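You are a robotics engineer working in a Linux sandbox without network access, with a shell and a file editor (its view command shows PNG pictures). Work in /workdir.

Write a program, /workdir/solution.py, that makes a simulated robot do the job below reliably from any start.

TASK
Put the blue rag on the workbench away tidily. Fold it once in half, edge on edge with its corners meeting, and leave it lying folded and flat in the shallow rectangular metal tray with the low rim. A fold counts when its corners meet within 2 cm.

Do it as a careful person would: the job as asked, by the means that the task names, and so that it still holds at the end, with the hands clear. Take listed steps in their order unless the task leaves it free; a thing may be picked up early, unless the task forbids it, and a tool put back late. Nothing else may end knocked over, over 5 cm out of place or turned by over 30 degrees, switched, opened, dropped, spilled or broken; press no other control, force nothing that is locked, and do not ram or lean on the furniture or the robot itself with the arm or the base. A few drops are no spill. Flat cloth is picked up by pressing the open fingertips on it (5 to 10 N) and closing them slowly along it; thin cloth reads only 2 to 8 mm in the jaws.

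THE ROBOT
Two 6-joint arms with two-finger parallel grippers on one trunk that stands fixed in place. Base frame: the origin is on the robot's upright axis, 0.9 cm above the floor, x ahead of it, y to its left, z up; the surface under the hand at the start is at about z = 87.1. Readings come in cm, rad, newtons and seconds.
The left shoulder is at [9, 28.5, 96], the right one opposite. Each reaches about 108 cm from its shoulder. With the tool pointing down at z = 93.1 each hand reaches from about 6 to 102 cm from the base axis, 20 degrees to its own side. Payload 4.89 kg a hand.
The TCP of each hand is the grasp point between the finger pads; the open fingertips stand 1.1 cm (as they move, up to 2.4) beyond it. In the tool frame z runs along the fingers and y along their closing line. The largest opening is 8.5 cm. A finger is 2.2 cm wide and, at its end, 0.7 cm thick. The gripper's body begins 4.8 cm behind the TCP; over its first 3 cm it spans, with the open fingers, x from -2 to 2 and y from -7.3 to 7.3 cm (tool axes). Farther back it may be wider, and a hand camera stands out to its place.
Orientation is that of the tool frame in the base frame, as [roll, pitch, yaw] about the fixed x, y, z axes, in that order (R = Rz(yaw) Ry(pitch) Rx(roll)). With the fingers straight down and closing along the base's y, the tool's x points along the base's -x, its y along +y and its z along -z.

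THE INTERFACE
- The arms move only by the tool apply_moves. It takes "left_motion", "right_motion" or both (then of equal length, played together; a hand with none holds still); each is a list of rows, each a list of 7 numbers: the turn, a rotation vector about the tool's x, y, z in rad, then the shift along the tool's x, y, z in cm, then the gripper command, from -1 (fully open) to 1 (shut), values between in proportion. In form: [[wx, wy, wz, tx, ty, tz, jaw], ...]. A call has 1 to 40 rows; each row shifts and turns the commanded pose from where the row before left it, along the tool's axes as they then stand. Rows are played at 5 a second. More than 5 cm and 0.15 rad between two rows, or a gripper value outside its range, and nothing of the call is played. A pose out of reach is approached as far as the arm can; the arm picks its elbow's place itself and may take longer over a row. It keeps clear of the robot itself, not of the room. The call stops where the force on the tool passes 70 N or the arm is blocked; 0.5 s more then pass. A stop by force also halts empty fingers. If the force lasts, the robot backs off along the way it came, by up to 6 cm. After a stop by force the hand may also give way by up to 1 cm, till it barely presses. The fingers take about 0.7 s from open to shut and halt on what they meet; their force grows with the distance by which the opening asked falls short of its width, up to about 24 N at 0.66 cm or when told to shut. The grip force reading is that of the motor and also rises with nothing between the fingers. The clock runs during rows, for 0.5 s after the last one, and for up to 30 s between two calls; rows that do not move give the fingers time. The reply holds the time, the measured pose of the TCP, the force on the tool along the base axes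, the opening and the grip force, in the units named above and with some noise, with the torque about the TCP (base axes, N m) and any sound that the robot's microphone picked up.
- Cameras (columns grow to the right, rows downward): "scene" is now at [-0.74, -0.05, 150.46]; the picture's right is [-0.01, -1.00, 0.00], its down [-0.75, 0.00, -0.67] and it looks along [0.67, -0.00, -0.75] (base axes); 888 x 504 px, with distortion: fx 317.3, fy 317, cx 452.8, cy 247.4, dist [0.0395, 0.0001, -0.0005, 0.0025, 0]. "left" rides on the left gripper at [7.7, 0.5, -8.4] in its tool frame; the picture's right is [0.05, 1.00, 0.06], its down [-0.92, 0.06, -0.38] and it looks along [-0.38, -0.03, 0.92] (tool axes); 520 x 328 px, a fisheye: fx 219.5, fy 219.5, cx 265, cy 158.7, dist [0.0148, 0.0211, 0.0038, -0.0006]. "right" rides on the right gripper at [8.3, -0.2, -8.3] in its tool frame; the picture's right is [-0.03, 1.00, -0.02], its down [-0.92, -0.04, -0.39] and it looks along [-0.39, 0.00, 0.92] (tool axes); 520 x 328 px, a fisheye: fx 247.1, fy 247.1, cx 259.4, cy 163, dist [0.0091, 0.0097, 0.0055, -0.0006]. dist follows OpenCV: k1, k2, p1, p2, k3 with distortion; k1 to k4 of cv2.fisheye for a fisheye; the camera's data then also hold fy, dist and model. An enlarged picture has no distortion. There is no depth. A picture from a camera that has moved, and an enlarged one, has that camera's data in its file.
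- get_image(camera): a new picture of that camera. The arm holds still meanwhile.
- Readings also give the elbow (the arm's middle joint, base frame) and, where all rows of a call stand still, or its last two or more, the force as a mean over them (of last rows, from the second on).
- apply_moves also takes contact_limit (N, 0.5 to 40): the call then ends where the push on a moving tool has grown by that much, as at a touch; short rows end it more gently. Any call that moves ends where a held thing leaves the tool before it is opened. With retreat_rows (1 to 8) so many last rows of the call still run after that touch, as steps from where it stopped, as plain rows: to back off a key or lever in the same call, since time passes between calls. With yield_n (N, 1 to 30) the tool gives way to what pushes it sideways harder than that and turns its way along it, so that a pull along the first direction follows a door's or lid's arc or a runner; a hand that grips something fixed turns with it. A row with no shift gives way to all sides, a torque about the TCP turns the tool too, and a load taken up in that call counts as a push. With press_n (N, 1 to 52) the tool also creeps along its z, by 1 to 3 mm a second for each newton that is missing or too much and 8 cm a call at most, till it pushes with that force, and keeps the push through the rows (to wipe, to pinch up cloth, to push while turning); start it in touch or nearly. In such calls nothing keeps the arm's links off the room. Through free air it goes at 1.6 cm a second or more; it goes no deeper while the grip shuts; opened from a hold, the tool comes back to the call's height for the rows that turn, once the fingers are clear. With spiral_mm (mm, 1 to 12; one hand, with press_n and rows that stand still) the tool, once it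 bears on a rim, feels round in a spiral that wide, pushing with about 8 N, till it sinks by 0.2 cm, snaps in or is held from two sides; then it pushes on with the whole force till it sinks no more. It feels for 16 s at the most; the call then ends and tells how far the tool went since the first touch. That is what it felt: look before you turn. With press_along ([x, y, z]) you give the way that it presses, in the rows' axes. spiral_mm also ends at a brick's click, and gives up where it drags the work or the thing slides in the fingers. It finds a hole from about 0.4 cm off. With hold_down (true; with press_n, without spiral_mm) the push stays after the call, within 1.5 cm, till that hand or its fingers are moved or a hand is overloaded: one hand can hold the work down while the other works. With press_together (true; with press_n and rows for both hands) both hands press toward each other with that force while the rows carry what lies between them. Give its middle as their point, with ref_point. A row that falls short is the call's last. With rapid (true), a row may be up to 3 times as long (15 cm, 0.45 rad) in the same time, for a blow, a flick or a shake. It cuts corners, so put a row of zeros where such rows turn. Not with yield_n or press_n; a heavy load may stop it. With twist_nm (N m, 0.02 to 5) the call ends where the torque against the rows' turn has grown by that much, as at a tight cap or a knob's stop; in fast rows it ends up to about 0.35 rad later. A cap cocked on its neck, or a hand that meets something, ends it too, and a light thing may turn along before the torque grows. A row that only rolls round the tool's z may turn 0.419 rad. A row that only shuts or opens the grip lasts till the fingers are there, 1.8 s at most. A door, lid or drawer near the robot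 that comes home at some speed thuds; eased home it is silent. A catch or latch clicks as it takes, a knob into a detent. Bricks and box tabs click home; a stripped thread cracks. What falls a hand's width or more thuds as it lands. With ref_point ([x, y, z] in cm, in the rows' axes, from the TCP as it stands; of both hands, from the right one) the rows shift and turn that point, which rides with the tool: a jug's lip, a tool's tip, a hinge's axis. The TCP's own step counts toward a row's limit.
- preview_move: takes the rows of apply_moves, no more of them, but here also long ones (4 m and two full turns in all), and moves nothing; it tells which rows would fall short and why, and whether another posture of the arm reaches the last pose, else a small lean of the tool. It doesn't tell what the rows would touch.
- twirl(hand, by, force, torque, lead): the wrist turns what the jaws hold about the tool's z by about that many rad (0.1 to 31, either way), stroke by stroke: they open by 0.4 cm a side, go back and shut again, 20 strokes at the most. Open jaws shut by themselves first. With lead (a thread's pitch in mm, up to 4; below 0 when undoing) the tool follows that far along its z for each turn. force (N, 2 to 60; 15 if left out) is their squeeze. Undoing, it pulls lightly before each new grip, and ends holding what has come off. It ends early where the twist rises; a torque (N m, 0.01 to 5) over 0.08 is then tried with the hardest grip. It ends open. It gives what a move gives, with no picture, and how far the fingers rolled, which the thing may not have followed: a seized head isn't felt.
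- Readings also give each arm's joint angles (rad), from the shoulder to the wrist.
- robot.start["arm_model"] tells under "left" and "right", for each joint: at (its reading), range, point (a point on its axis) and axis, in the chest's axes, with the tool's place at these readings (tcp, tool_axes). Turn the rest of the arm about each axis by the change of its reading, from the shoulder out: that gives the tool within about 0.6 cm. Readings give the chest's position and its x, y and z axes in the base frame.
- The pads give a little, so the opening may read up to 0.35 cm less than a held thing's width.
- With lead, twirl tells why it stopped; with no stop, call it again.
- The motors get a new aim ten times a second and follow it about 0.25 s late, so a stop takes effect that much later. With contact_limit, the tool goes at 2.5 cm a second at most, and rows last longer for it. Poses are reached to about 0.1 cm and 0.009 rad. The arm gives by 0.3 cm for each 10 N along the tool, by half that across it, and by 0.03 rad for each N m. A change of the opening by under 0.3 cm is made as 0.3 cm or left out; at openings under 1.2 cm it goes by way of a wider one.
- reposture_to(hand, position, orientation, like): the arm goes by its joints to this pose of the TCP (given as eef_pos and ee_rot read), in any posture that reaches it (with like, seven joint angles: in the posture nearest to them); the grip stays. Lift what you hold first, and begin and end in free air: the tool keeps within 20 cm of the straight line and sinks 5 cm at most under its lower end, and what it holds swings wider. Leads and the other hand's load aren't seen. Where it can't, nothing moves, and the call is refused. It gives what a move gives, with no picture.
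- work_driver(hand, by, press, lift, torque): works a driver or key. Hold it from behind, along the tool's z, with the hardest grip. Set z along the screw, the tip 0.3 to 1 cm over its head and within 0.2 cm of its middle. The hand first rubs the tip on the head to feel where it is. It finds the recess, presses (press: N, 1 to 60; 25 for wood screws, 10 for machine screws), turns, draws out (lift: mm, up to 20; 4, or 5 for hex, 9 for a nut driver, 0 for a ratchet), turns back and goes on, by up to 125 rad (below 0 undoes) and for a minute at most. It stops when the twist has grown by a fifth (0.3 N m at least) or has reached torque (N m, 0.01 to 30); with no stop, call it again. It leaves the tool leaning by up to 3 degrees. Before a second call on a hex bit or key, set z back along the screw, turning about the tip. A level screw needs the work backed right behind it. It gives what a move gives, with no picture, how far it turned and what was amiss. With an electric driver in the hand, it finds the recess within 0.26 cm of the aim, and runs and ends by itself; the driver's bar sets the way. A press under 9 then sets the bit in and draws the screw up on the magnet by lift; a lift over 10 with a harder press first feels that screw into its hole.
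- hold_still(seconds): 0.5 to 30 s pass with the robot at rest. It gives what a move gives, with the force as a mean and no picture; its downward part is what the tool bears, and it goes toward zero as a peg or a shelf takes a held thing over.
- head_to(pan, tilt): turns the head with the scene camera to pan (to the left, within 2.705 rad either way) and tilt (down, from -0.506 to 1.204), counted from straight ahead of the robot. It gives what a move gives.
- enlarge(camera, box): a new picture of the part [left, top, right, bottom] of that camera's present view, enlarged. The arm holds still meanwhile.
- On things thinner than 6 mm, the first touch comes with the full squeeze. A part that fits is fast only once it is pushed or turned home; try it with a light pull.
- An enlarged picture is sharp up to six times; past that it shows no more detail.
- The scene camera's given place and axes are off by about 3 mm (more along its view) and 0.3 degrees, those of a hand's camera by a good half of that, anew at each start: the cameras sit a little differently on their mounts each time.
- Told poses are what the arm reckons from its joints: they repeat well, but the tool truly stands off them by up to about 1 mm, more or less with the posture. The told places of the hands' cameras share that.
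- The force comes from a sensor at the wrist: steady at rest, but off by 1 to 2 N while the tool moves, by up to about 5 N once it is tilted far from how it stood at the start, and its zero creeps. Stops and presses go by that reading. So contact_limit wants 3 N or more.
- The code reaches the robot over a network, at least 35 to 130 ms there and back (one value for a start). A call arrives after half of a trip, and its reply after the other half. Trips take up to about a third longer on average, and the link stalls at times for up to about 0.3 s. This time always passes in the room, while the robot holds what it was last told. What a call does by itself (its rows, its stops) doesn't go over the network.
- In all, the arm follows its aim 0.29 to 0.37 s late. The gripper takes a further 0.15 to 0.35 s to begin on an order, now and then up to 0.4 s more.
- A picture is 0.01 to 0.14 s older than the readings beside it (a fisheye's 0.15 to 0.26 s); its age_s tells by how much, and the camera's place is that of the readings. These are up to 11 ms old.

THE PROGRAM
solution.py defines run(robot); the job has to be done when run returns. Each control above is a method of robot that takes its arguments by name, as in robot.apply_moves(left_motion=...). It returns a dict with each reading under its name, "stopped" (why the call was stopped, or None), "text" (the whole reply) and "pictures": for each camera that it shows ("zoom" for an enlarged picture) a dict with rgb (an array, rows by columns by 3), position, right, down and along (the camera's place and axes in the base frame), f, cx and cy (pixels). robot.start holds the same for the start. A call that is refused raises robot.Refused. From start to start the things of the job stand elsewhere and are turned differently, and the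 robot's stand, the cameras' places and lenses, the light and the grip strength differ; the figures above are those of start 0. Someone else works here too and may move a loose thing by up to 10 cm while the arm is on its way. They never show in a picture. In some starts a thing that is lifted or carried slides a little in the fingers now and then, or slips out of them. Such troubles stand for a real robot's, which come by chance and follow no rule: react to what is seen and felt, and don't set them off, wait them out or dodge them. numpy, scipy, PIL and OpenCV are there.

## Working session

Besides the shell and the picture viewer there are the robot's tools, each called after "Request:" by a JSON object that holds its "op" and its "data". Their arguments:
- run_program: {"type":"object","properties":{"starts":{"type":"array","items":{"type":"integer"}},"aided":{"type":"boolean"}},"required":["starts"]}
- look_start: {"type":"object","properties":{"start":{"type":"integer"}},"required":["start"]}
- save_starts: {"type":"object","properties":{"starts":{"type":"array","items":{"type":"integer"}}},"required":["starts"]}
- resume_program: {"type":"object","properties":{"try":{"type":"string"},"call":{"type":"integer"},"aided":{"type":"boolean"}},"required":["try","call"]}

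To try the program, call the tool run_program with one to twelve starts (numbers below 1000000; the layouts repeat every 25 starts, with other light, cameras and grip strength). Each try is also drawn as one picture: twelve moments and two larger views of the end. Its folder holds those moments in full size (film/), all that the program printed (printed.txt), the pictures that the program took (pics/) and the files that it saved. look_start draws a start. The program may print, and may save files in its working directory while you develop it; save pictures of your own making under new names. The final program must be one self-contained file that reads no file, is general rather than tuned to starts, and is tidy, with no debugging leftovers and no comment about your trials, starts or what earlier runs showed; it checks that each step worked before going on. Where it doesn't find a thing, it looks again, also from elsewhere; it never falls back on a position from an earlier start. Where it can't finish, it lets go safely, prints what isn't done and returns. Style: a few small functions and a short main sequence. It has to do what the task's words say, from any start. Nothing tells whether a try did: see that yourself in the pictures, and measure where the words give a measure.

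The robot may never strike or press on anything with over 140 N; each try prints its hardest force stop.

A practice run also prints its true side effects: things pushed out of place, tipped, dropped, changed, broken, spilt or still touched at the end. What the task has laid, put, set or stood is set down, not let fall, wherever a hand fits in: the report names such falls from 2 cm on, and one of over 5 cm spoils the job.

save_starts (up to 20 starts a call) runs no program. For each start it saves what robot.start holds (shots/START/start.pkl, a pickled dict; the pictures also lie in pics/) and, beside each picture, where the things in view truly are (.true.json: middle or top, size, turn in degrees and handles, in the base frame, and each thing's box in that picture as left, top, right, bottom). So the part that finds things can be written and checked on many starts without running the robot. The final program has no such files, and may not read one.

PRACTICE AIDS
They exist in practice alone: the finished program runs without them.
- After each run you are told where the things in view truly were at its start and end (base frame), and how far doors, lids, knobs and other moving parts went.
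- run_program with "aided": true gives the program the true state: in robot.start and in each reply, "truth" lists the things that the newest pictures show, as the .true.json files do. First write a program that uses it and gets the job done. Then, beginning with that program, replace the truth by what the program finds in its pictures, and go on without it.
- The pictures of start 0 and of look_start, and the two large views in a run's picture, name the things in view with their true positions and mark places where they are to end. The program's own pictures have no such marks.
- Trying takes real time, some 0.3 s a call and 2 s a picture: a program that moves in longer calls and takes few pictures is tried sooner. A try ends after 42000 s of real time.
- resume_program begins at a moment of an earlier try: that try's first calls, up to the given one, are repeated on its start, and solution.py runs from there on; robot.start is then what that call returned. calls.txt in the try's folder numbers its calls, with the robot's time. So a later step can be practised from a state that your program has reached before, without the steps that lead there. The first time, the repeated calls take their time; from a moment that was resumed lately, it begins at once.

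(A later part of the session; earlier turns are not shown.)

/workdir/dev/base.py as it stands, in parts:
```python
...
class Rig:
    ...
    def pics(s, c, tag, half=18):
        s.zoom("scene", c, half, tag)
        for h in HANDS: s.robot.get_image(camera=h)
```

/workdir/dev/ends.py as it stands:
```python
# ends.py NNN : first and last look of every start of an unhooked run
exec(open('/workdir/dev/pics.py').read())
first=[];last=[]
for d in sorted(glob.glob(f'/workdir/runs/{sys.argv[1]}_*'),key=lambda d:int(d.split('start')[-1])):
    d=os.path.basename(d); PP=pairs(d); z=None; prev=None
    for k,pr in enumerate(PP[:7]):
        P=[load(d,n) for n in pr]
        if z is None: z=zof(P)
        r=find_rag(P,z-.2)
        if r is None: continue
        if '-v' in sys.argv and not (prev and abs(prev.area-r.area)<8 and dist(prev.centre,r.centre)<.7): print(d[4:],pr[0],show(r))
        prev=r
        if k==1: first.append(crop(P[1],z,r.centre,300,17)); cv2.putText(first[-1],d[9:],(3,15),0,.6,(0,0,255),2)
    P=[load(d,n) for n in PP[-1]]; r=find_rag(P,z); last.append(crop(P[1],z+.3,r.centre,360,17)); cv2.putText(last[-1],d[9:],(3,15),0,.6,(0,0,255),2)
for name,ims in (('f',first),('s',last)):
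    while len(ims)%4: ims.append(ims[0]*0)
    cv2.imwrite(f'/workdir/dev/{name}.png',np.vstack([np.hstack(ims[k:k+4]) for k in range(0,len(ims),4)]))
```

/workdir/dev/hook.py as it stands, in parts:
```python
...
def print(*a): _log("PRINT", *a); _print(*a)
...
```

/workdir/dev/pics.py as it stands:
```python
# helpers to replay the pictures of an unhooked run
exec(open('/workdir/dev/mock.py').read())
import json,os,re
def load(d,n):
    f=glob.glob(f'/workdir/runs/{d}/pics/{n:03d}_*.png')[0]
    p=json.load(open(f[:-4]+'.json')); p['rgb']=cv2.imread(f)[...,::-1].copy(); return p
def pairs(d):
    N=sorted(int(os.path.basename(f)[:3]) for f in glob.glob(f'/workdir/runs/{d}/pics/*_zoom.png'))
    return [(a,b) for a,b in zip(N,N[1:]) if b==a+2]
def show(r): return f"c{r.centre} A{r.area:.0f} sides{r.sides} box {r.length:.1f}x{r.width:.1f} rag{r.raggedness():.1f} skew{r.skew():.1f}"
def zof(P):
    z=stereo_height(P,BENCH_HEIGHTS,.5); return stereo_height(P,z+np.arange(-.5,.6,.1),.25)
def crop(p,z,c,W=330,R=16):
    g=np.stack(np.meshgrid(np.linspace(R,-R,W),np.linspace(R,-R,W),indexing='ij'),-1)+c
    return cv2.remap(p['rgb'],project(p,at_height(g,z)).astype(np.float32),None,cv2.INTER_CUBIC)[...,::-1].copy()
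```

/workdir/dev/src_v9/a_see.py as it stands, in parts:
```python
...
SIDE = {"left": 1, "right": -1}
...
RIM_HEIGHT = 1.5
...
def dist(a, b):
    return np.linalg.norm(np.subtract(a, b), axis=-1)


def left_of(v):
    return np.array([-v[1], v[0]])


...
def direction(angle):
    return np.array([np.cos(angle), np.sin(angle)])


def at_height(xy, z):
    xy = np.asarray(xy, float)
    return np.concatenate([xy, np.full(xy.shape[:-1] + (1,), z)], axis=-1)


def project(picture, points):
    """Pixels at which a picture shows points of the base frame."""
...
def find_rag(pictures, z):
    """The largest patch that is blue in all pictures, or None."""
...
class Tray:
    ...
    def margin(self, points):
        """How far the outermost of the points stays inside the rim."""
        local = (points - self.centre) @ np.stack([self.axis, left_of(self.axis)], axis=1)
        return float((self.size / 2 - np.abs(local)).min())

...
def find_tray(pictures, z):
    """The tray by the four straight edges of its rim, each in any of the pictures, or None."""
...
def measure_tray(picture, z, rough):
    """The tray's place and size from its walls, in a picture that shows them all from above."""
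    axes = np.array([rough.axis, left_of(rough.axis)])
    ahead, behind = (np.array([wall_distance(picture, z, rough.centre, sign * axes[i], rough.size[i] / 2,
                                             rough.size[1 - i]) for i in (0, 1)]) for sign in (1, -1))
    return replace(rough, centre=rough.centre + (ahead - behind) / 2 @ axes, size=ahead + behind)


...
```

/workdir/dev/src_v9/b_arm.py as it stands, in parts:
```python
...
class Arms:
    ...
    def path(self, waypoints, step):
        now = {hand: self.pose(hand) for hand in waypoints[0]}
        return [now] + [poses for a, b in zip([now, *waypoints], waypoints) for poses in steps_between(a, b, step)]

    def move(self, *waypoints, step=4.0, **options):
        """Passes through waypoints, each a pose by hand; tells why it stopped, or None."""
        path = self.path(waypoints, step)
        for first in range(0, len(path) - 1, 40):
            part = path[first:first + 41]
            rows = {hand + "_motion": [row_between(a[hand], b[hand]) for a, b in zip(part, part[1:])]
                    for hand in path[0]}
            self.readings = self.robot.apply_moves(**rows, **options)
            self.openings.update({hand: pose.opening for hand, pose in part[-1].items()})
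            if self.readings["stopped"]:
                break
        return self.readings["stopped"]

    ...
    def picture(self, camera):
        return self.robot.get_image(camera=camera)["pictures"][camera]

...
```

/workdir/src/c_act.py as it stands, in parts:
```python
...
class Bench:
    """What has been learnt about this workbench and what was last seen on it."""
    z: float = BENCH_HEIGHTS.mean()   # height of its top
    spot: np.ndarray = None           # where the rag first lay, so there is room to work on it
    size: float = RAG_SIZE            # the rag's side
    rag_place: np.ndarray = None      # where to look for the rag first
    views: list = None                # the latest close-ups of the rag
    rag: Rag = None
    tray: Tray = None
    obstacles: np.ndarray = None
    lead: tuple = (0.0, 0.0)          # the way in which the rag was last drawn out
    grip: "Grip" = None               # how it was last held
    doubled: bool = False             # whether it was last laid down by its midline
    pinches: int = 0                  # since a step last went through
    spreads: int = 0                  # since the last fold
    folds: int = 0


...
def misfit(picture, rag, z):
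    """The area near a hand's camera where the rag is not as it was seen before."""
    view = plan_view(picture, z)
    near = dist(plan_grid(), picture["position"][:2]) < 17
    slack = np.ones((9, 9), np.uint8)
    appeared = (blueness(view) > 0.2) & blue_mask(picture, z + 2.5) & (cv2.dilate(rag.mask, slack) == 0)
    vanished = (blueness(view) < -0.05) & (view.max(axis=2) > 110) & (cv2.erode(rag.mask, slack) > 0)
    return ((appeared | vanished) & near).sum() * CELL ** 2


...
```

View /workdir/dev/s.png

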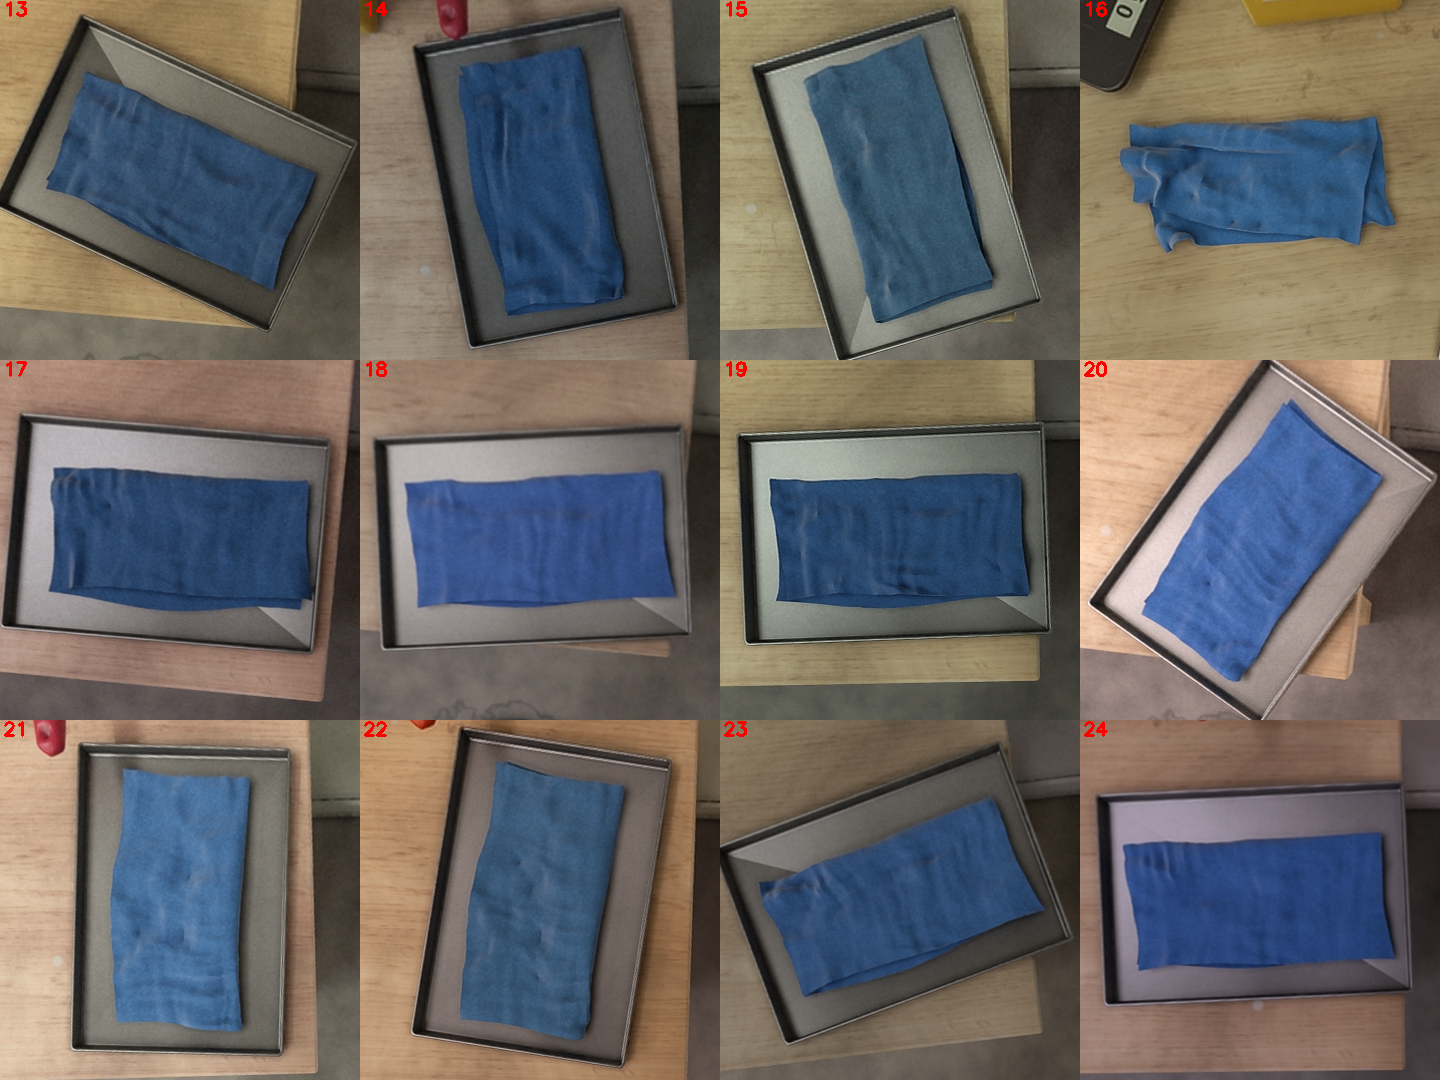

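View /workdir/dev/f.png

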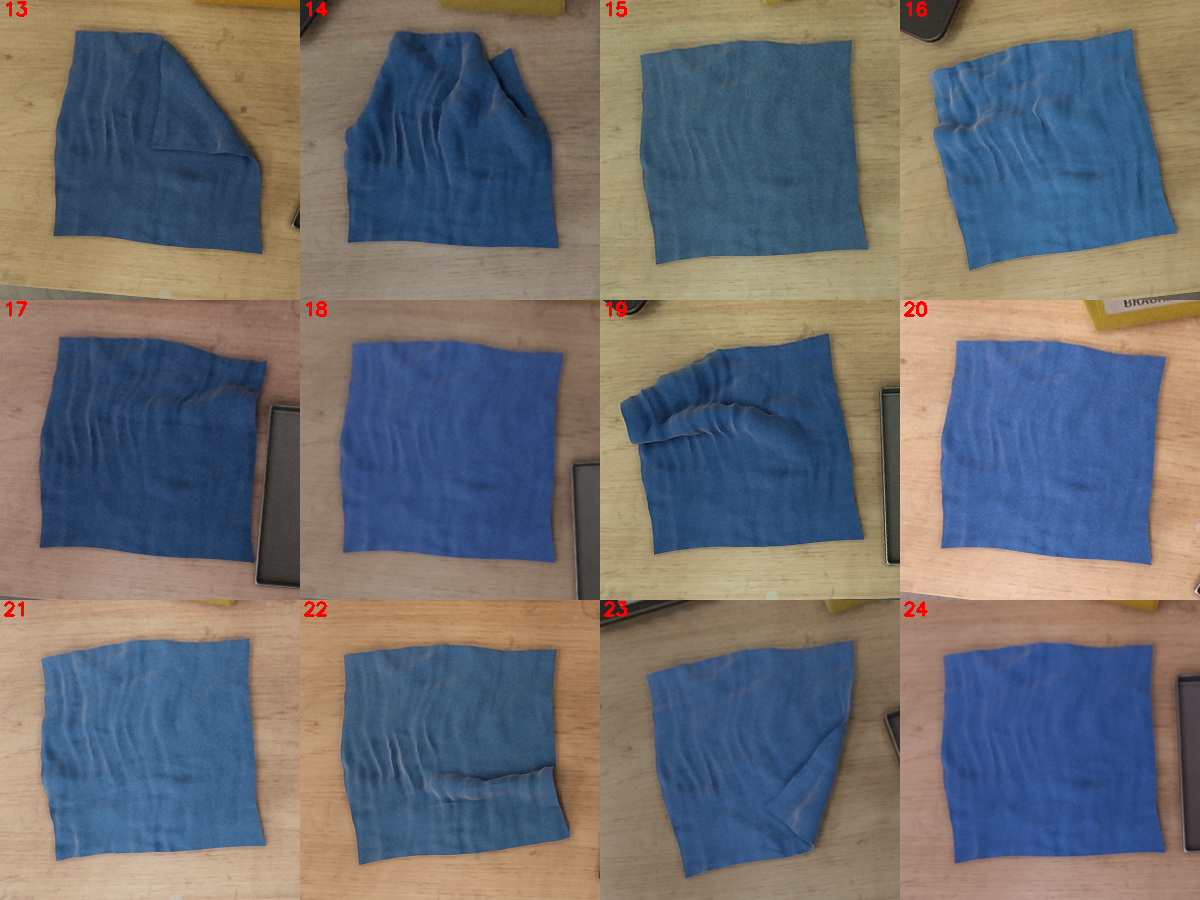

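```bash
cd /workdir; for d in runs/026_*; do grep -h "^look" $d/log.txt | grep -v "folded True" | cut -c1-100 | sed "s/^/${d: -3} /"; done; ls runs/027_start17/pics | grep png | tr '\n' ' ' | sed 's/.png//g'
python3 - <<'EOF'
exec(open('/workdir/dev/pics.py').read())
d='027_start17'; PP=pairs(d); z=zof([load(d,n) for n in PP[0]])-.4; print(z)
N=sorted(int(os.path.basename(f)[:3]) for f in glob.glob(f'/workdir/runs/{d}/pics/*_zoom.png'))
for n in N:
    if n in np.ravel(PP): continue
    p=load(d,n); t=find_tray([p],z); print(n,t); print('   ',t and measure_tray(p,z,t))
EOF
```

```text
201 look c[73.2 -4.6] A567 sides[23.7 23.8 23.6 23.8] box 25.0x24.6 rag1.0 skew0.4 ang[83 95 91 80] open
201 look 
201 look 
201 look 
275 look c[72.4 10. ] A574 sides[23.7 23.9 23.7 24.1] box 25.0x24.8 rag0.9 skew0.2 ang[80 85 94 86] open
275 look 
275 look 
275 look 
277 look c[71.9  1. ] A419 sides[23.3 10.9 25.4 23.5] box 23.7x23.6 rag2.1 skew6.1 ang[ 84 125  89  78] 
277 look 
277 look c[70.2  2.8] A540 sides[22.9 23.1 23.2 23. ] box 24.4x24.0 rag1.2 skew0.1 ang[81 99 86 80] open
277 look 
277 look 
277 look 
278 look c[74.4 13.7] A567 sides[23.7 23.8 23.7 23.7] box 24.9x24.6 rag1.0 skew0.2 ang[85 95 84 80] open
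278 look 
278 look 
278 look 
279 look c[73.  -1.7] A482 sides[17.5 23.1 22.8 23.4] box 25.1x23.0 rag2.3 skew0.7 ang[98 87 85 41] open
279 look 
279 look c[70.7 -2.3] A535 sides[22.6 23.  22.9 23.1] box 24.5x23.9 rag1.2 skew0.3 ang[82 98 92 81] open
279 look 
279 look 
279 look 
280 look c[75.  2.] A457 sides[26.2 11.8 23.2 23.7] box 24.5x24.3 rag2.0 skew6.5 ang[ 82 131  96  88] op
280 look 
280 look c[72.9  0.5] A542 sides[23.1 23.3 22.9 23.2] box 24.4x24.0 rag1.0 skew0.0 ang[83 95 90 78] open
280 look 
280 look 
280 look c[ 67.7 -32.5] A281 sides[11.4 23.7 11.  23.6] box 25.5x12.5 rag1.1 skew1.0 ang[97 92 96 98] op
280 look 
280 look 
281 look c[79.9 -0.3] A552 sides[23.4 23.3 23.3 23.5] box 24.5x24.2 rag0.9 skew0.3 ang[85 98 87 78] open
281 look 
281 look 
281 look 
282 look c[74.3 10.3] A450 sides[22.8 13.5 24.7 23.2] box 23.9x23.4 rag2.4 skew4.6 ang[ 86 124  86  82] 
282 look 
282 look c[72.3 11.6] A539 sides[23.2 23.  22.9 22.9] box 24.1x23.8 rag0.9 skew0.4 ang[84 96 91 78] open
282 look 
282 look 
282 look 
283 look c[78.7 13.5] A565 sides[23.5 23.7 23.4 23.8] box 25.0x24.6 rag1.1 skew0.2 ang[86 98 86 80] open
283 look 
283 look 
283 look 
285 look c[79.8  7.8] A492 sides[23.1 23.2 19.5 23.5] box 24.4x23.4 rag1.2 skew2.6 ang[83 87 93 89] open
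285 look 
285 look c[77.4  8.7] A543 sides[23.1 23.4 22.8 23.3] box 24.3x24.1 rag0.9 skew0.8 ang[74 84 94 93] open
285 look 
285 look 
285 look 
286 look c[76.9 -0.3] A557 sides[23.3 23.5 23.5 23.5] box 24.6x24.4 rag1.0 skew0.4 ang[86 95 86 82] open
286 look 
286 look 
286 look 
287 look c[78.9  0.7] A528 sides[23.2 23.6 23.  18.1] box 24.4x24.3 rag4.2 skew3.9 ang[ 82  96 133 129  
287 look 
287 look c[76.8  0.6] A552 sides[23.2 22.7 23.2 23.5] box 24.5x24.5 rag1.2 skew0.3 ang[ 90 102  92  81] 
287 look 
287 look 
287 look 
000_left 000_right 000_scene 002_scene 003_left 004_right 006_left 007_zoom 008_right 009_zoom 010_right 013_right 014_zoom 015_right 017_left 018_zoom 019_right 020_zoom 025_left 026_right 033_right 034_zoom 035_right 037_left 038_zoom 039_right 040_zoom 045_left 046_right 059_right 060_zoom 061_right 064_left 065_zoom 066_right 067_zoom 072_left 073_right 078_left 079_right 091_right 092_zoom 093_right 095_left 096_zoom 097_right 098_zoom 87.69999999999999
14 Tray(centre=array([ 68. , -27.4]), axis=array([0.1, 1. ]), size=array([28.5, 19.5]), score=0.7910216054805228)
    Tray(centre=array([ 68.4, -27. ]), axis=array([0.1, 1. ]), size=array([29.4, 19.8]), score=0.7910216054805228)
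34 Tray(centre=array([ 68.1, -27.1]), axis=array([0.1, 1. ]), size=array([28.5, 19.5]), score=0.7786399967159316)
    Tray(centre=array([ 68.5, -26.2]), axis=array([0.1, 1. ]), size=array([28.8, 19.7]), score=0.7786399967159316)
60 Tray(centre=array([ 68.1, -27.2]), axis=array([0.1, 1. ]), size=array([28.5, 19.5]), score=0.757330073964834)
    Tray(centre=array([ 68.5, -26.6]), axis=array([0.1, 1. ]), size=array([30.5, 19.7]), score=0.757330073964834)
92 Tray(centre=array([ 68.1, -27.1]), axis=array([0.1, 1. ]), size=array([28.5, 19.5]), score=0.7836299000387941)
    Tray(centre=array([ 68.5, -26.2]), axis=array([0.1, 1. ]), size=array([28.7, 19.7]), score=0.7836299000387941)
```

```bash
cd /workdir; sed -n 18,75p runs/027_start17/calls.txt | tr '\n' ';' | sed 's/ s / /g; s/apply_moves/mv/g; s/get_image/im/g'; echo; python3 - <<'EOF'
exec(open('/workdir/dev/pics.py').read())
d='027_start17'; z=87.7
for a,b in ((72,73),(78,79)):
    print(find_tray([load(d,a),load(d,b)],z))
R=[cv2.resize(load(d,n)['rgb'][...,::-1],(520,328)) for n in (26,46,72,73,78,79)]
cv2.imwrite('/workdir/dev/s.png',np.vstack([np.hstack(R[k:k+2]) for k in (0,2,4)]))
EOF
```

```text
18 11.7 im;19 11.8 enlarge;20 14.5 mv;21 16.2 mv;22 17.8 mv;23 17.9 im;24 18.0 im;25 21.0 mv;26 22.5 mv;27 24.9 mv;28 27.4 mv;29 27.4 im;30 27.5 enlarge;31 27.9 im;32 30.6 mv;33 30.7 im;34 30.7 enlarge;35 30.8 im;36 30.8 enlarge;37 36.6 mv;38 38.3 mv;39 41.2 mv;40 41.3 im;41 41.4 im;42 54.8 mv;43 60.0 mv;44 66.4 mv;45 67.9 mv;46 69.0 mv;47 70.8 mv;48 72.8 mv;49 76.2 mv;50 76.3 im;51 76.3 enlarge;52 76.8 im;53 79.3 mv;54 79.3 im;55 79.4 enlarge;56 79.4 im;57 79.5 enlarge;58 84.8 mv;59 86.5 mv;60 88.8 mv;61 88.8 im;62 88.9 im;63 91.9 mv;64 97.6 mv;65 97.6 im;66 97.7 im;67 103.5 mv;68 105.0 mv;69 106.3 mv;70 107.8 mv;71 111.3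 mv;72 113.4 mv;73 115.9 mv;74 119.4 mv;75 119.4 im;
None
Tray(centre=array([ 67.8, -25.7]), axis=array([0.1, 1. ]), size=array([28.5, 19.5]), score=0.6777453276129501)
```

View /workdir/dev/s.png

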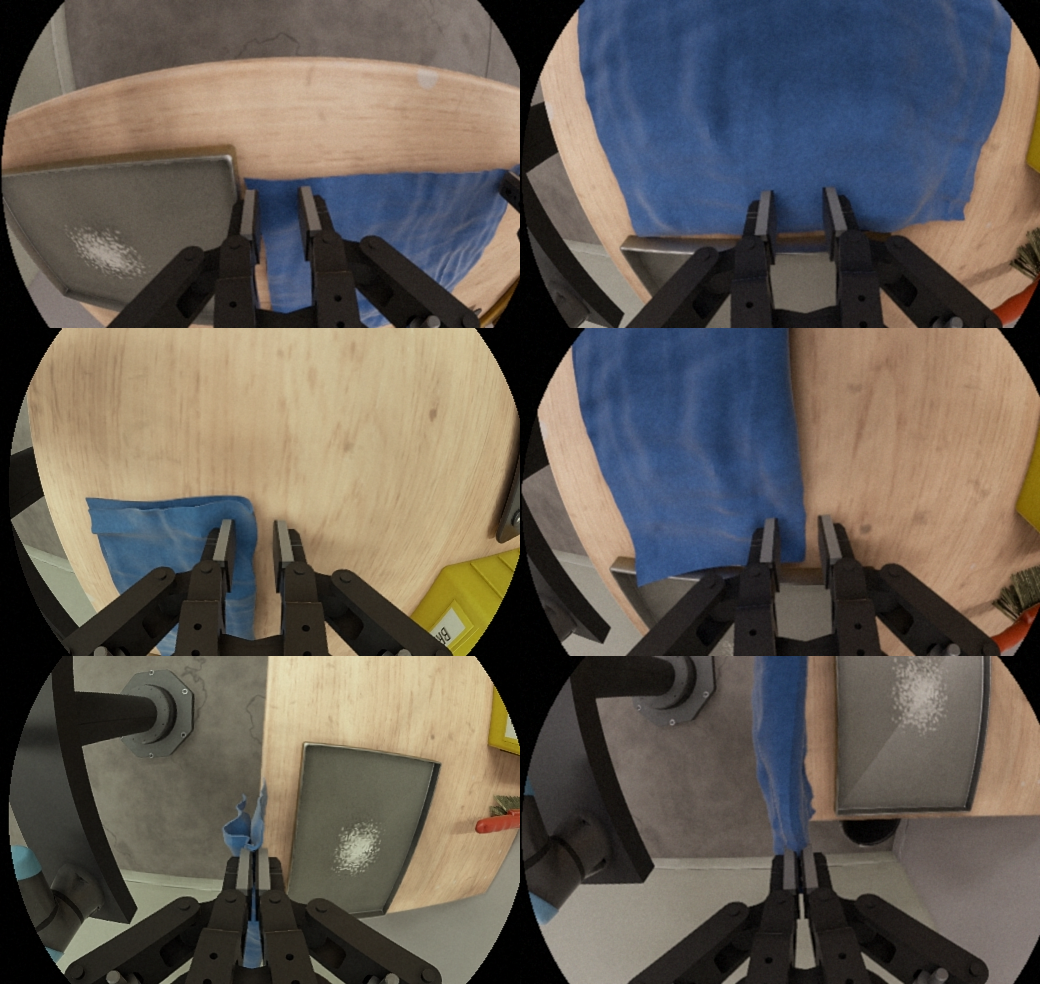

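Request:
{"op": "save_starts", "data": {"starts": [13,14,15,16,17,18,19,20,21,22,23,24]}}

```text
shots/13: start.pkl, pics/000_scene.true.json, pics/000_right.true.json, pics/000_left.true.json
shots/14: start.pkl, pics/000_scene.true.json, pics/000_right.true.json, pics/000_left.true.json
shots/15: start.pkl, pics/000_scene.true.json, pics/000_right.true.json, pics/000_left.true.json
shots/16: start.pkl, pics/000_scene.true.json, pics/000_right.true.json, pics/000_left.true.json
shots/17: start.pkl, pics/000_scene.true.json, pics/000_right.true.json, pics/000_left.true.json
shots/18: start.pkl, pics/000_scene.true.json, pics/000_right.true.json, pics/000_left.true.json
shots/19: start.pkl, pics/000_scene.true.json, pics/000_right.true.json, pics/000_left.true.json
shots/20: start.pkl, pics/000_scene.true.json, pics/000_right.true.json, pics/000_left.true.json
shots/21: start.pkl, pics/000_scene.true.json, pics/000_right.true.json, pics/000_left.true.json
shots/22: start.pkl, pics/000_scene.true.json, pics/000_right.true.json, pics/000_left.true.json
shots/23: start.pkl, pics/000_scene.true.json, pics/000_right.true.json, pics/000_left.true.json
shots/24: start.pkl, pics/000_scene.true.json, pics/000_right.true.json, pics/000_left.true.json
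```

```bash
cd /workdir; ls shots | tr '\n' ' '; cat >> dev/pics.py <<'EOF'
def things(k):
    T={}
    for f in glob.glob(f'/workdir/shots/{k}/pics/*.true.json'):
        j=json.load(open(f))
        for t in (j['things'] if isinstance(j,dict) else j): T.setdefault(t['name'],{}).update(t)
    return T
EOF
python3 - <<'EOF'
exec(open('/workdir/dev/pics.py').read())
print({k:v for k,v in things(17)['hatch lid pan'].items()})
print({k:v for k,v in things(16)['parts scale'].items()})
print(list(things(16)))
EOF
```

```text
0 1 10 11 12 13 14 15 16 17 18 19 2 20 21 22 23 24 3 4 5 6 7 8 9 {'name': 'hatch lid pan', 'top': [68.5, -26.4, 88.3], 'size': [29.0, 20.0, 1.6], 'yaw': -95.0, 'centre': [68.5, -26.4, 88.9], 'tilt': 0, 'foot_top_z': [88.1, 89.7], 'box': [6, 116, 69, 214]}
{'name': 'parts scale', 'centre': [95.1, 32.5, 89.2], 'size': [17.0, 22.0, 1.8], 'yaw': -24.0, 'tilt': 0, 'foot_top_z': [88.3, 90.1], 'box': [160, 255, 293, 326]}
['blue rag', 'hatch lid pan', 'rough welded bracket', 'sander switch', 'sanding disc', 'parts scale', 'parts scale tare button', 'right workbench drawer']
```

```bash
cd /workdir; cat > dev/t12.py <<'EOF'
exec(open('/workdir/dev/pics.py').read())
def true_tray(k):
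    t=things(k%25)['hatch lid pan']; return Tray(np.array(t['centre'][:2]),direction(np.radians(t['yaw'])),np.array(t['size'][:2]),1)
if __name__=='__main__':
  for k in range(25):
    T=things(k); t=true_tray(k); C=np.array(T['blue rag']['own_corners'])[:,:2]
    edge=np.linspace(C,np.roll(C,-1,0),20).reshape(-1,2); s=T.get('parts scale')
    sc=s and Tray(np.array(s['centre'][:2]),direction(np.radians(s['yaw'])),np.array(s['size'][:2]),1)
    print(k,t.size,t.centre,'rag',C.mean(0),'to tray %.1f'%-max(t.margin(p) for p in edge),'to scale',s and '%.1f'%-max(sc.margin(p) for p in edge), s and s['centre'][:2])
EOF
python3 dev/t12.py
```

```text
0 [29. 20.] [ 75.8 -22.5] rag [72.   9.9] to tray 8.3 to scale None None
1 [29. 20.] [ 70.7 -35.1] rag [72.8 -5. ] to tray 6.7 to scale None None
2 [29. 20.] [ 74.3 -24. ] rag [70.6 -1.2] to tray 1.5 to scale None None
3 [29. 20.] [ 78.  -17.4] rag [74.1 13.3] to tray 7.9 to scale None None
4 [29. 20.] [ 75.2 -28.1] rag [72.5 -3. ] to tray 1.8 to scale None None
5 [29. 20.] [ 68.8 -31.9] rag [73.5  3.9] to tray 3.7 to scale None None
6 [29. 20.] [ 76.  -33.2] rag [79.7 -0.5] to tray 3.5 to scale None None
7 [29. 20.] [ 77.2 -22.4] rag [73.7  8.2] to tray 11.1 to scale None None
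8 [29. 20.] [ 83.1 -13.7] rag [78.6 13.2] to tray 4.6 to scale None None
9 [29. 20.] [ 73.4 -28.9] rag [77.8  0.9] to tray 1.5 to scale None None
10 [29. 20.] [ 84.1 -25.2] rag [79.7  8.3] to tray 9.6 to scale None None
11 [29. 20.] [ 74.4 -27.7] rag [76.8 -0.5] to tray 3.3 to scale None None
12 [29. 20.] [ 68.2 -28.3] rag [79.6 -0.8] to tray 5.1 to scale None None
13 [29. 20.] [ 67.3 -31.5] rag [71.1  3.5] to tray 3.7 to scale None None
14 [29. 20.] [ 75.5 -24.1] rag [74.2  4.6] to tray 9.4 to scale None None
15 [29. 20.] [ 70.7 -27.7] rag [74.6  4.7] to tray 5.9 to scale None None
16 [29. 20.] [ 65.2 -19.9] rag [71.5 13.7] to tray 3.9 to scale 1.6 [95.1, 32.5]
17 [29. 20.] [ 68.5 -26.4] rag [74.5  0.1] to tray 0.2 to scale None None
18 [29. 20.] [ 64.8 -35. ] rag [75.3 -6.9] to tray 1.1 to scale None None
19 [29. 20.] [ 71.1 -22.7] rag [72.6  7.1] to tray 2.4 to scale None None
20 [29. 20.] [ 62.8 -38.4] rag [72.5 -6. ] to tray 5.3 to scale None None
21 [29. 20.] [ 74.7 -27. ] rag [74.6  3.4] to tray 7.3 to scale None None
22 [29. 20.] [ 71.1 -29.4] rag [72.7 -1.4] to tray 3.7 to scale 11.1 [102.9, 18.9]
23 [29. 20.] [ 74.2 -14. ] rag [74.8 19.7] to tray 5.2 to scale None None
24 [29. 20.] [ 78.4 -23.2] rag [79.1  5.5] to tray 2.0 to scale None None
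```

```bash
cd /workdir; cat > dev/t13.py <<'EOF'
__name__='x'; exec(open('/workdir/dev/t12.py').read())
if not os.path.exists('/workdir/dev/trays.pkl'):
    out=[]
    for d in sorted(glob.glob('/workdir/runs/02[67]_*')+glob.glob('/workdir/runs/017_*')):
        d=os.path.basename(d); k=int(d[9:]); PP=pairs(d)
        z=zof([load(d,n) for n in PP[0]])-.4
        N=sorted(int(os.path.basename(f)[:3]) for f in glob.glob(f'/workdir/runs/{d}/pics/*_zoom.png'))
        for n in [n for n in N if n not in np.ravel(PP)][:5]:
            p=load(d,n); t=find_tray([p],z)
            if t: out.append((d,k,n,z,(t.centre,t.axis,t.size,t.score)))
    pickle.dump(out,open('/workdir/dev/trays.pkl','wb'))
D=pickle.load(open('/workdir/dev/trays.pkl','rb'))
def wall_evidence(picture, z, centre, outward, offsets, length):
    shade = np.log(np.asarray(picture["rgb"], np.float32) + 20)
    along = np.linspace(-0.4, 0.4, 60)[:, None, None] * length * left_of(outward)
    points = centre + offsets[:, None] * outward + along
    evidence = 1.0
    for height in (z, z + RIM_HEIGHT):
        pixels = project(picture, at_height(points, height)).astype(np.float32)
        profile = np.median(cv2.remap(shade, pixels, None, cv2.INTER_LINEAR), axis=0)
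        edges = np.abs(np.gradient(profile, axis=0)).sum(axis=1)
        evidence = evidence * ndimage.gaussian_filter1d(edges, 3)
    return evidence
def joint(picture,z,rough):
    axes = np.array([rough.axis, left_of(rough.axis)]); sizes=np.outer(np.arange(.92,1.06,.005),[29,20]); shifts=np.arange(-1.5,1.5,.05); fits=[]
    for i in (0,1):
        offsets=rough.size[i]/2+np.arange(-2.5,2.5,.05)
        fits.append(np.prod([np.interp(sizes[:,i,None]/2+sign*shifts,offsets,wall_evidence(picture,z,rough.centre,sign*axes[i],offsets,rough.size[1-i]),0,0) for sign in (1,-1)],axis=0))
    fits=np.array(fits); best=np.argmax(fits.max(axis=2).prod(axis=0))
    return replace(rough,centre=rough.centre+shifts[fits[:,best].argmax(axis=1)]@axes,size=sizes[best])
E=[]
for d,k,n,z,t in D:
    p=load(d,n); t=Tray(*t); T=true_tray(k); a=measure_tray(p,z,t); b=joint(p,z,t)
    E.append([dist(t.centre,T.centre),dist(a.centre,T.centre),dist(b.centre,T.centre),*a.size,*b.size])
    if max(E[-1][1:3])>.5 or abs(a.size-b.size).max()>.6: print(d,n,np.array(E[-1]))
E=np.array(E); np.set_printoptions(precision=2); print(len(E),E.mean(0),E.std(0),E.max(0),E.min(0),sep='\n')
EOF
time python3 dev/t13.py
```

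```text
Traceback (most recent call last):
  File "/workdir/dev/t13.py", line 1, in <module>
    __name__='x'; exec(open('/workdir/dev/t12.py').read())
                  ~~~~^^^^^^^^^^^^^^^^^^^^^^^^^^^^^^^^^^^^
  File "<string>", line 1, in <module>
  File "<string>", line 2, in <module>
  File "<string>", line 3, in <module>
  File "<string>", line 455, in <module>
AttributeError: 'NoneType' object has no attribute '__dict__'. Did you mean: '__dir__'?

real	0m0.557s
user	0m0.662s
sys	0m0.070s
```

```bash
cd /workdir; sed -i 's/    grip: "Grip" = None               # how it was last held/    grip: object = None               # the Grip by which it was last held/' src/b_arm.py; grep -n "grip: " src/b_arm.py; time python3 dev/t13.py
```

```text
Traceback (most recent call last):
  File "/workdir/dev/t13.py", line 1, in <module>
    __name__='x'; exec(open('/workdir/dev/t12.py').read())
                  ~~~~^^^^^^^^^^^^^^^^^^^^^^^^^^^^^^^^^^^^
  File "<string>", line 1, in <module>
  File "<string>", line 2, in <module>
  File "<string>", line 3, in <module>
  File "<string>", line 455, in <module>
AttributeError: 'NoneType' object has no attribute '__dict__'. Did you mean: '__dir__'?

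real	0m0.567s
user	0m0.719s
sys	0m0.048s
```

```bash
cd /workdir; sed -i 's/    grip: "Grip" = None               # how it was last held/    grip: object = None               # the Grip by which it was last held/' src/c_act.py; grep -n "grip: " src/c_act.py; time python3 dev/t13.py 2>&1 | tail -50
```

```text
15:    grip: object = None               # the Grip by which it was last held
017_start102 14 [ 1.2  0.6  0.7 28.9 19.6 28.9 19.9]
017_start102 39 [ 1.2  0.6  0.7 28.9 19.6 28.9 19.9]
017_start102 69 [ 1.2  0.5  0.5 28.9 19.6 28.7 19.8]
017_start102 100 [ 1.2  0.5  0.6 28.9 19.6 28.7 19.8]
017_start107 39 [ 0.8  0.4  0.6 28.7 19.5 28.7 19.8]
017_start107 69 [ 0.8  0.6  0.6 28.7 19.8 28.7 19.8]
017_start107 100 [ 0.8  0.5  0.6 28.7 19.6 28.7 19.8]
017_start110 46 [ 1.   0.5  0.5 28.2 19.4 28.1 19.4]
017_start110 77 [ 1.2  0.5  0.5 28.2 19.3 28.1 19.4]
026_start275 14 [ 1.   0.9  0.8 29.  20.2 29.  20. ]
026_start275 39 [ 1.   0.7  0.8 29.  20.  29.  20. ]
026_start275 71 [ 1.   0.7  0.7 28.9 20.  28.9 19.9]
026_start281 19 [ 0.6  0.5  0.5 28.8 19.6 28.7 19.8]
026_start281 47 [ 0.8  0.5  0.5 28.7 19.5 28.4 19.6]
026_start281 78 [ 0.6  0.5  0.5 28.7 19.6 28.6 19.7]
026_start287 20 [ 1.3  0.9  0.9 26.5 19.3 26.7 18.4]
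027_start13 39 [ 0.8  0.5  0.5 28.  19.3 28.  19.3]
027_start13 65 [ 0.9  0.5  0.5 28.  19.3 28.  19.3]
027_start13 96 [ 0.7  0.6  0.5 28.  19.2 28.  19.3]
027_start17 14 [ 1.1  0.6  0.3 29.4 19.8 28.7 19.8]
027_start17 60 [ 0.9  0.2  0.1 30.5 19.7 28.6 19.7]
122
[ 0.81  0.33  0.33 28.46 19.46 28.38 19.57]
[0.2  0.15 0.16 0.38 0.2  0.31 0.22]
[ 1.31  0.9   0.94 30.5  20.2  29.   20.  ]
[ 0.29  0.03  0.04 26.5  18.9  26.68 18.4 ]
real	1m36.858s
user	1m17.937s
sys	0m26.053s
```

```bash
cd /workdir; cat > dev/seq2.py <<'EOF'
# seq2.py 027_start16 [lo hi] : looks of an unhooked run with the pinch that followed each
exec(open('/workdir/dev/pics.py').read())
ims=[]; W=int(os.environ.get('W',240)); NC=int(os.environ.get('N',6))
for arg in sys.argv[1:]:
    d,_,r=arg.partition(':'); lo,hi=map(int,(r or '0-99').split('-'))
    PP=pairs(d); z=zof([load(d,n) for n in PP[0]])
    F={int(os.path.basename(f)[:3]):os.path.basename(f)[4:-4] for f in glob.glob(f'/workdir/runs/{d}/pics/*.png')}; k=-1
    for i,(a,b) in enumerate(PP):
        nxt=[n for n in sorted(F) if n>b][:2]; low=[load(d,n) for n in nxt if F[n] in SIDE]; low=[p for p in low if p['position'][2]<z+17]
        if not low and i<len(PP)-1: continue
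        k+=1
        if not lo<=k<=hi: continue
        P=[load(d,a),load(d,b)]; r=find_rag(P,z); im=crop(P[1],z,r.centre,W,17)
        for p in low:
            al,dn=np.array(p['along']),np.array(p['down']); tz=.92*al-.39*dn; tx=-.39*al-.92*dn
            q=(np.array(p['position'])-8*tx+10.7*tz)[:2]-r.centre
            cv2.circle(im,tuple(((17-q[::-1])/34*W).astype(int)),5,(0,0,255),1)
        cv2.putText(im,f'{d[9:]}:{k}',(3,15),0,.5,(0,0,255),1); ims.append(im)
while len(ims)%NC: ims.append(ims[0]*0)
cv2.imwrite('/workdir/dev/s.png',np.vstack([np.hstack(ims[k:k+NC]) for k in range(0,len(ims),NC)]))
EOF
python3 dev/seq2.py 027_start16
```

```text
(no output)
```

View /workdir/dev/s.png

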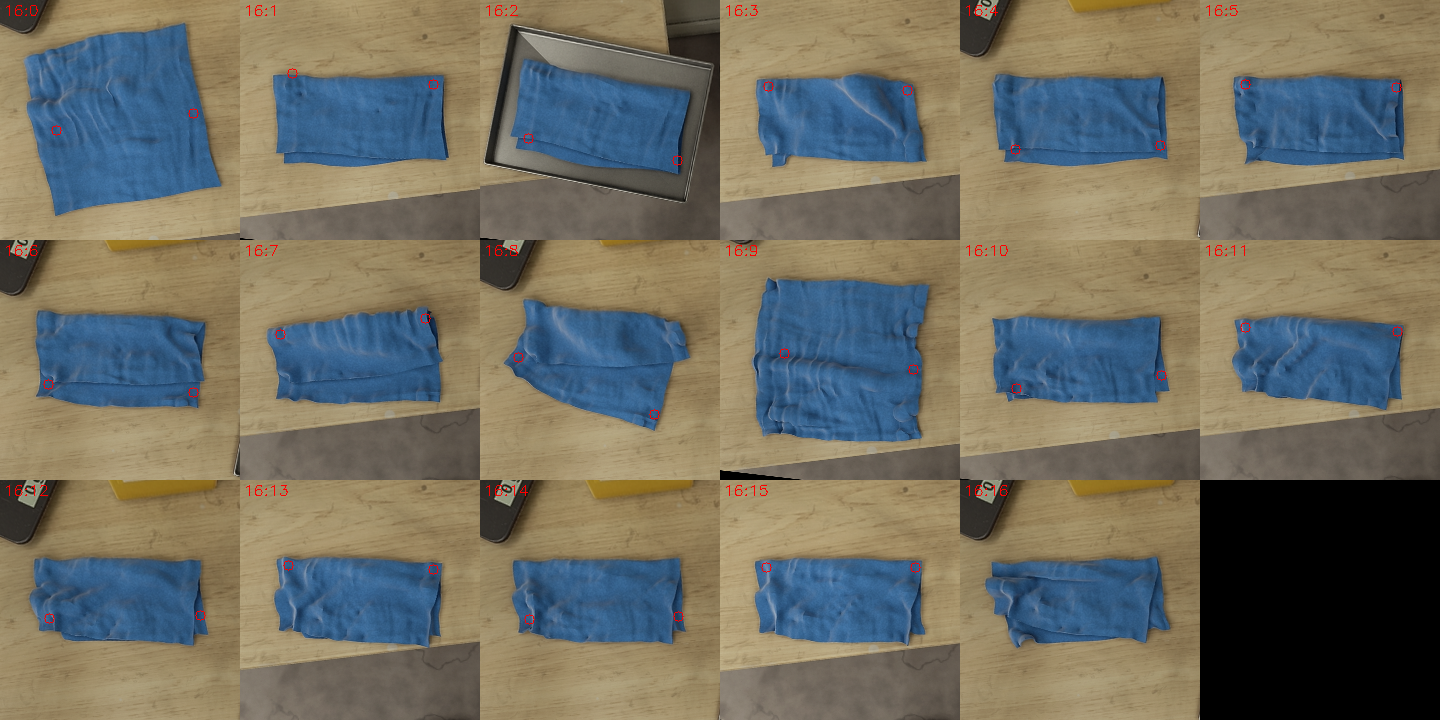

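```bash
cd /workdir; cat dev/ed.py; cat dev/build.sh; cat dev/dry.py; cat dev/var_recover.py | head -40; for d in runs/025_* runs/024_start23[0-6]; do echo ${d: -3} $(grep -E "^GRIP|^SPREAD|^FOLD|^PUT|^look c" $d/log.txt | sed -E 's/look c\[.*\] (A[0-9]+) .*/\1/; s/GRIP //; s/SPREAD/|S/; s/FOLD/|F/; s/PUT_IN_TRAY/|P/' | head -22); done
```

```text
import re
class Ed:
    def __init__(e,p): e.p=p; e.s=open(p).read()
    def __enter__(e): return e
    def __exit__(e,t,*a):
        if not t: open(e.p,'w').write(e.s)
    def rep(e,a,b,n=1):
        assert e.s.count(a)>=1 and (n==0 or e.s.count(a)==n),(a,e.s.count(a)); e.s=e.s.replace(a,b)
    def func(e,name,new):
        m=re.search(r'^def '+name+r'\(.*?(?=^\n\n(?:def |# ---|@data|class )|\Z)',e.s,re.S|re.M); assert m,name
        e.s=e.s[:m.start()]+new.lstrip('\n')+e.s[m.end():]
#!/bin/bash
# build.sh -> final; build.sh dev/hook.py [...] -> with logging
cd /workdir; cat src/a_see.py src/b_arm.py src/c_act.py "$@" > solution.py; python3 -c "import solution"
exec(open('dev/mock.py').read())
sys.path.insert(0,'dev'); from pic import load
if len(sys.argv)>1: P.update(eval(sys.argv[1]))
for d in sorted(glob.glob('runs/013_*'))+['runs/012_start26','runs/011_start8','runs/010_start12']:
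    k=int(d.split('start')[1])%25; tray,z=truth_of(k); z-=.1
    L=pickle.load(open(d+'/looks.pkl','rb')); rag=find_rag(L[1][0],L[1][2]); m=Mock(z); t0=time.time()
    pic=min(map(load,glob.glob(d+'/pics/*right.png')),key=lambda p:dist(p['position'],at_height(tray.centre-[12,0],z+39)))
    b=Bench(z,(rag.outline.min(0)+rag.outline.max(0))/2,24,rag.centre,L[1][0],rag,tray,find_obstacles(pic,z)); a=Arms(m); find_tray=lambda *a:tray
    G=[(round(g[0],1),round(g[1].yaw,1),g[2],bool(can_pinch(b,g[1]))) for g in sorted([*edge_grips(b),*corner_grips(b)],key=lambda g:g[0])[:3]]
    try:
        spread(a,b); rag.quad=b.spot+np.array([[-14.7,-11.7],[8.7,-11.7],[8.7,11.7],[-14.7,11.7]]); p=line_grip(b,rag.midlines()); t1=time.time(); l=plan_landing(p,b); t1=time.time()-t1
        fold(a,b); b.size=24; rag.quad=b.spot+np.array([[-12,-11.7],[0,-11.7],[0,11.7],[-12,11.7]]); put_in_tray(a,b); a.openings['left']=0; let_go(a,b); _e=edge_grips; edge_grips=lambda b:[]; spread(a,b); edge_grips=_e; is_put_away(b); r=f'ok yaw {l.over.yaw:.2f} way {l.way} aside {l.aside} cost {l.cost(b):.2f} t{t1:.1f}'
    except Setback as e: r=repr(e)
    print(k,len(b.obstacles),str(G).replace('np.float64',''),r,m.rows,round(m.worst,1),round(m.lean,2),round(time.time()-t0,1))

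VAR = {0: dict(slip=("fold", "left")), 1: dict(slip=("put_in_tray", "right")), 5: dict(slip=("spread", "right")),
       3: dict(reject="bench"), 6: dict(reject="tray"), 8: dict(reject="tray"), 9: dict(slip=("put_in_tray", "left")), 11: dict(slip=("fold", "right"))}
_carry, _look2, _done = carry, look, set()
def carry(arms, *w, **k):
    import inspect
    _carry(arms, *w, **k)
    if P.get("slip") and "slip" not in _done and P["slip"][0] in [f.function for f in inspect.stack()]:
        _done.add("slip"); h = P["slip"][1]; _log("PRINT simulated slip")
        arms.move({h: arms.pose(h).moved(UP, 2)}); arms.move({h: arms.pose(h).moved(UP, 0)}); raise Setback("slip")
def look(arms, bench):
    _look2(arms, bench)
    if P.get("reject") and "rej" not in _done and (is_put_away if P["reject"] == "tray" else is_folded)(bench):
        _done.add("rej"); bench.doubled = False; _log("PRINT forced reject")
250 A553 |F 0.16 0.16 A270 |S 0.16 0.16 A333 |S 0.19 A257 |S 0.16 0.16 A501 |F 0.16 0.19 A256 |P 0.16 0.16 A263
251 A555 |F 0.15 0.24 A270 |S 0.32 0.24 A260 |S 0.15 0.15 A258 |S 0.2 0.15 A267 |S 0.2 A234 |S 0.27 0.32 A229
253 A574 |F 0.15 0.24 A273 A273 |S 0.21 0.15 A538 |F 0.15 0.15 A268 |P 0.15 0.21 A280
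256 A545 |F 0.16 0.16 A265 |S A260 |S 0.16 0.41 A262 |S 0.16 0.16 A261 |S 0.27 0.35 A254 |S 0.19 0.11 A296
258 A559 |F 0.15 0.23 A275 |S 0.11 0.3 A305 |S A300 |S 0.61 0.19 A480 |S 0.19 0.19 A537 |F 0.15 0.15 A271
259 A563 |F 0.22 0.15 A270 A269 |S 0.33 0.22 A539 |F 0.15 0.15 A261 |P 0.15 0.15 A278
261 A555 |F 0.15 0.15 A276 |S 0.32 0.15 A320 |S 0.15 A244 |S 0.15 0.25 A241 |S 0.25 A264 |S 0.29 0.15 A260
230 A451 |S 0.17 0.17 A302 |S 0.17 A281 |S 0.2 0.35 A380 |S 0.17 0.17 A498 |F 0.17 0.2 A265 |S 0.29 0.23 A257 |S 0.17 0.23 A248
231 A546 |F 0.15 0.15 A276 |P 0.15 0.19 A288 |S 0.28 0.25 A224 |S 0.19 0.19 A278 |S 0.28 0.28 A291 |S 0.19 A224 |S 0.37 0.19 A259
233 A538 |F 0.21 0.17 A268 |P 0.17 0.17 A285 |S A284 |S A282 |S 0.17 A306 |S 0.13 0.17 A529 |F 0.4 0.23 A273 |P 0.21 0.21
234 A558 |F 0.2 0.2 A267 |P 0.2 0.2 A190 |S 0.36 A255 |S 0.16 0.2 A525 |F 0.2 0.36 A264 |P 0.2 0.2 A273
236 A553 |F 0.15 0.19 A210 |S 0.19 A232 |S 0.27 0.3 A341 |S 0.34 0.27 A486 |S 0.3 0.19 A512 |F 0.15 0.19 A266 |P 0.23 0.19 A262
```

```bash
cd /workdir; diff -r src dev/src_v9; ls runs | tail -2; wc -l solution.py; tail -5 solution.py
```

```text
diff -r src/c_act.py dev/src_v9/c_act.py
15c15
<     grip: object = None               # the Grip by which it was last held
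---
>     grip: "Grip" = None               # how it was last held
027_start23
027_start24
938 solution.py
        except (Setback, robot.Refused) as setback:
            print("Setback:", setback)
            let_go(arms, bench)
    print("Not done: the rag is", "folded but not in the tray." if is_folded(bench)
          else "not lying folded in the tray.")
```

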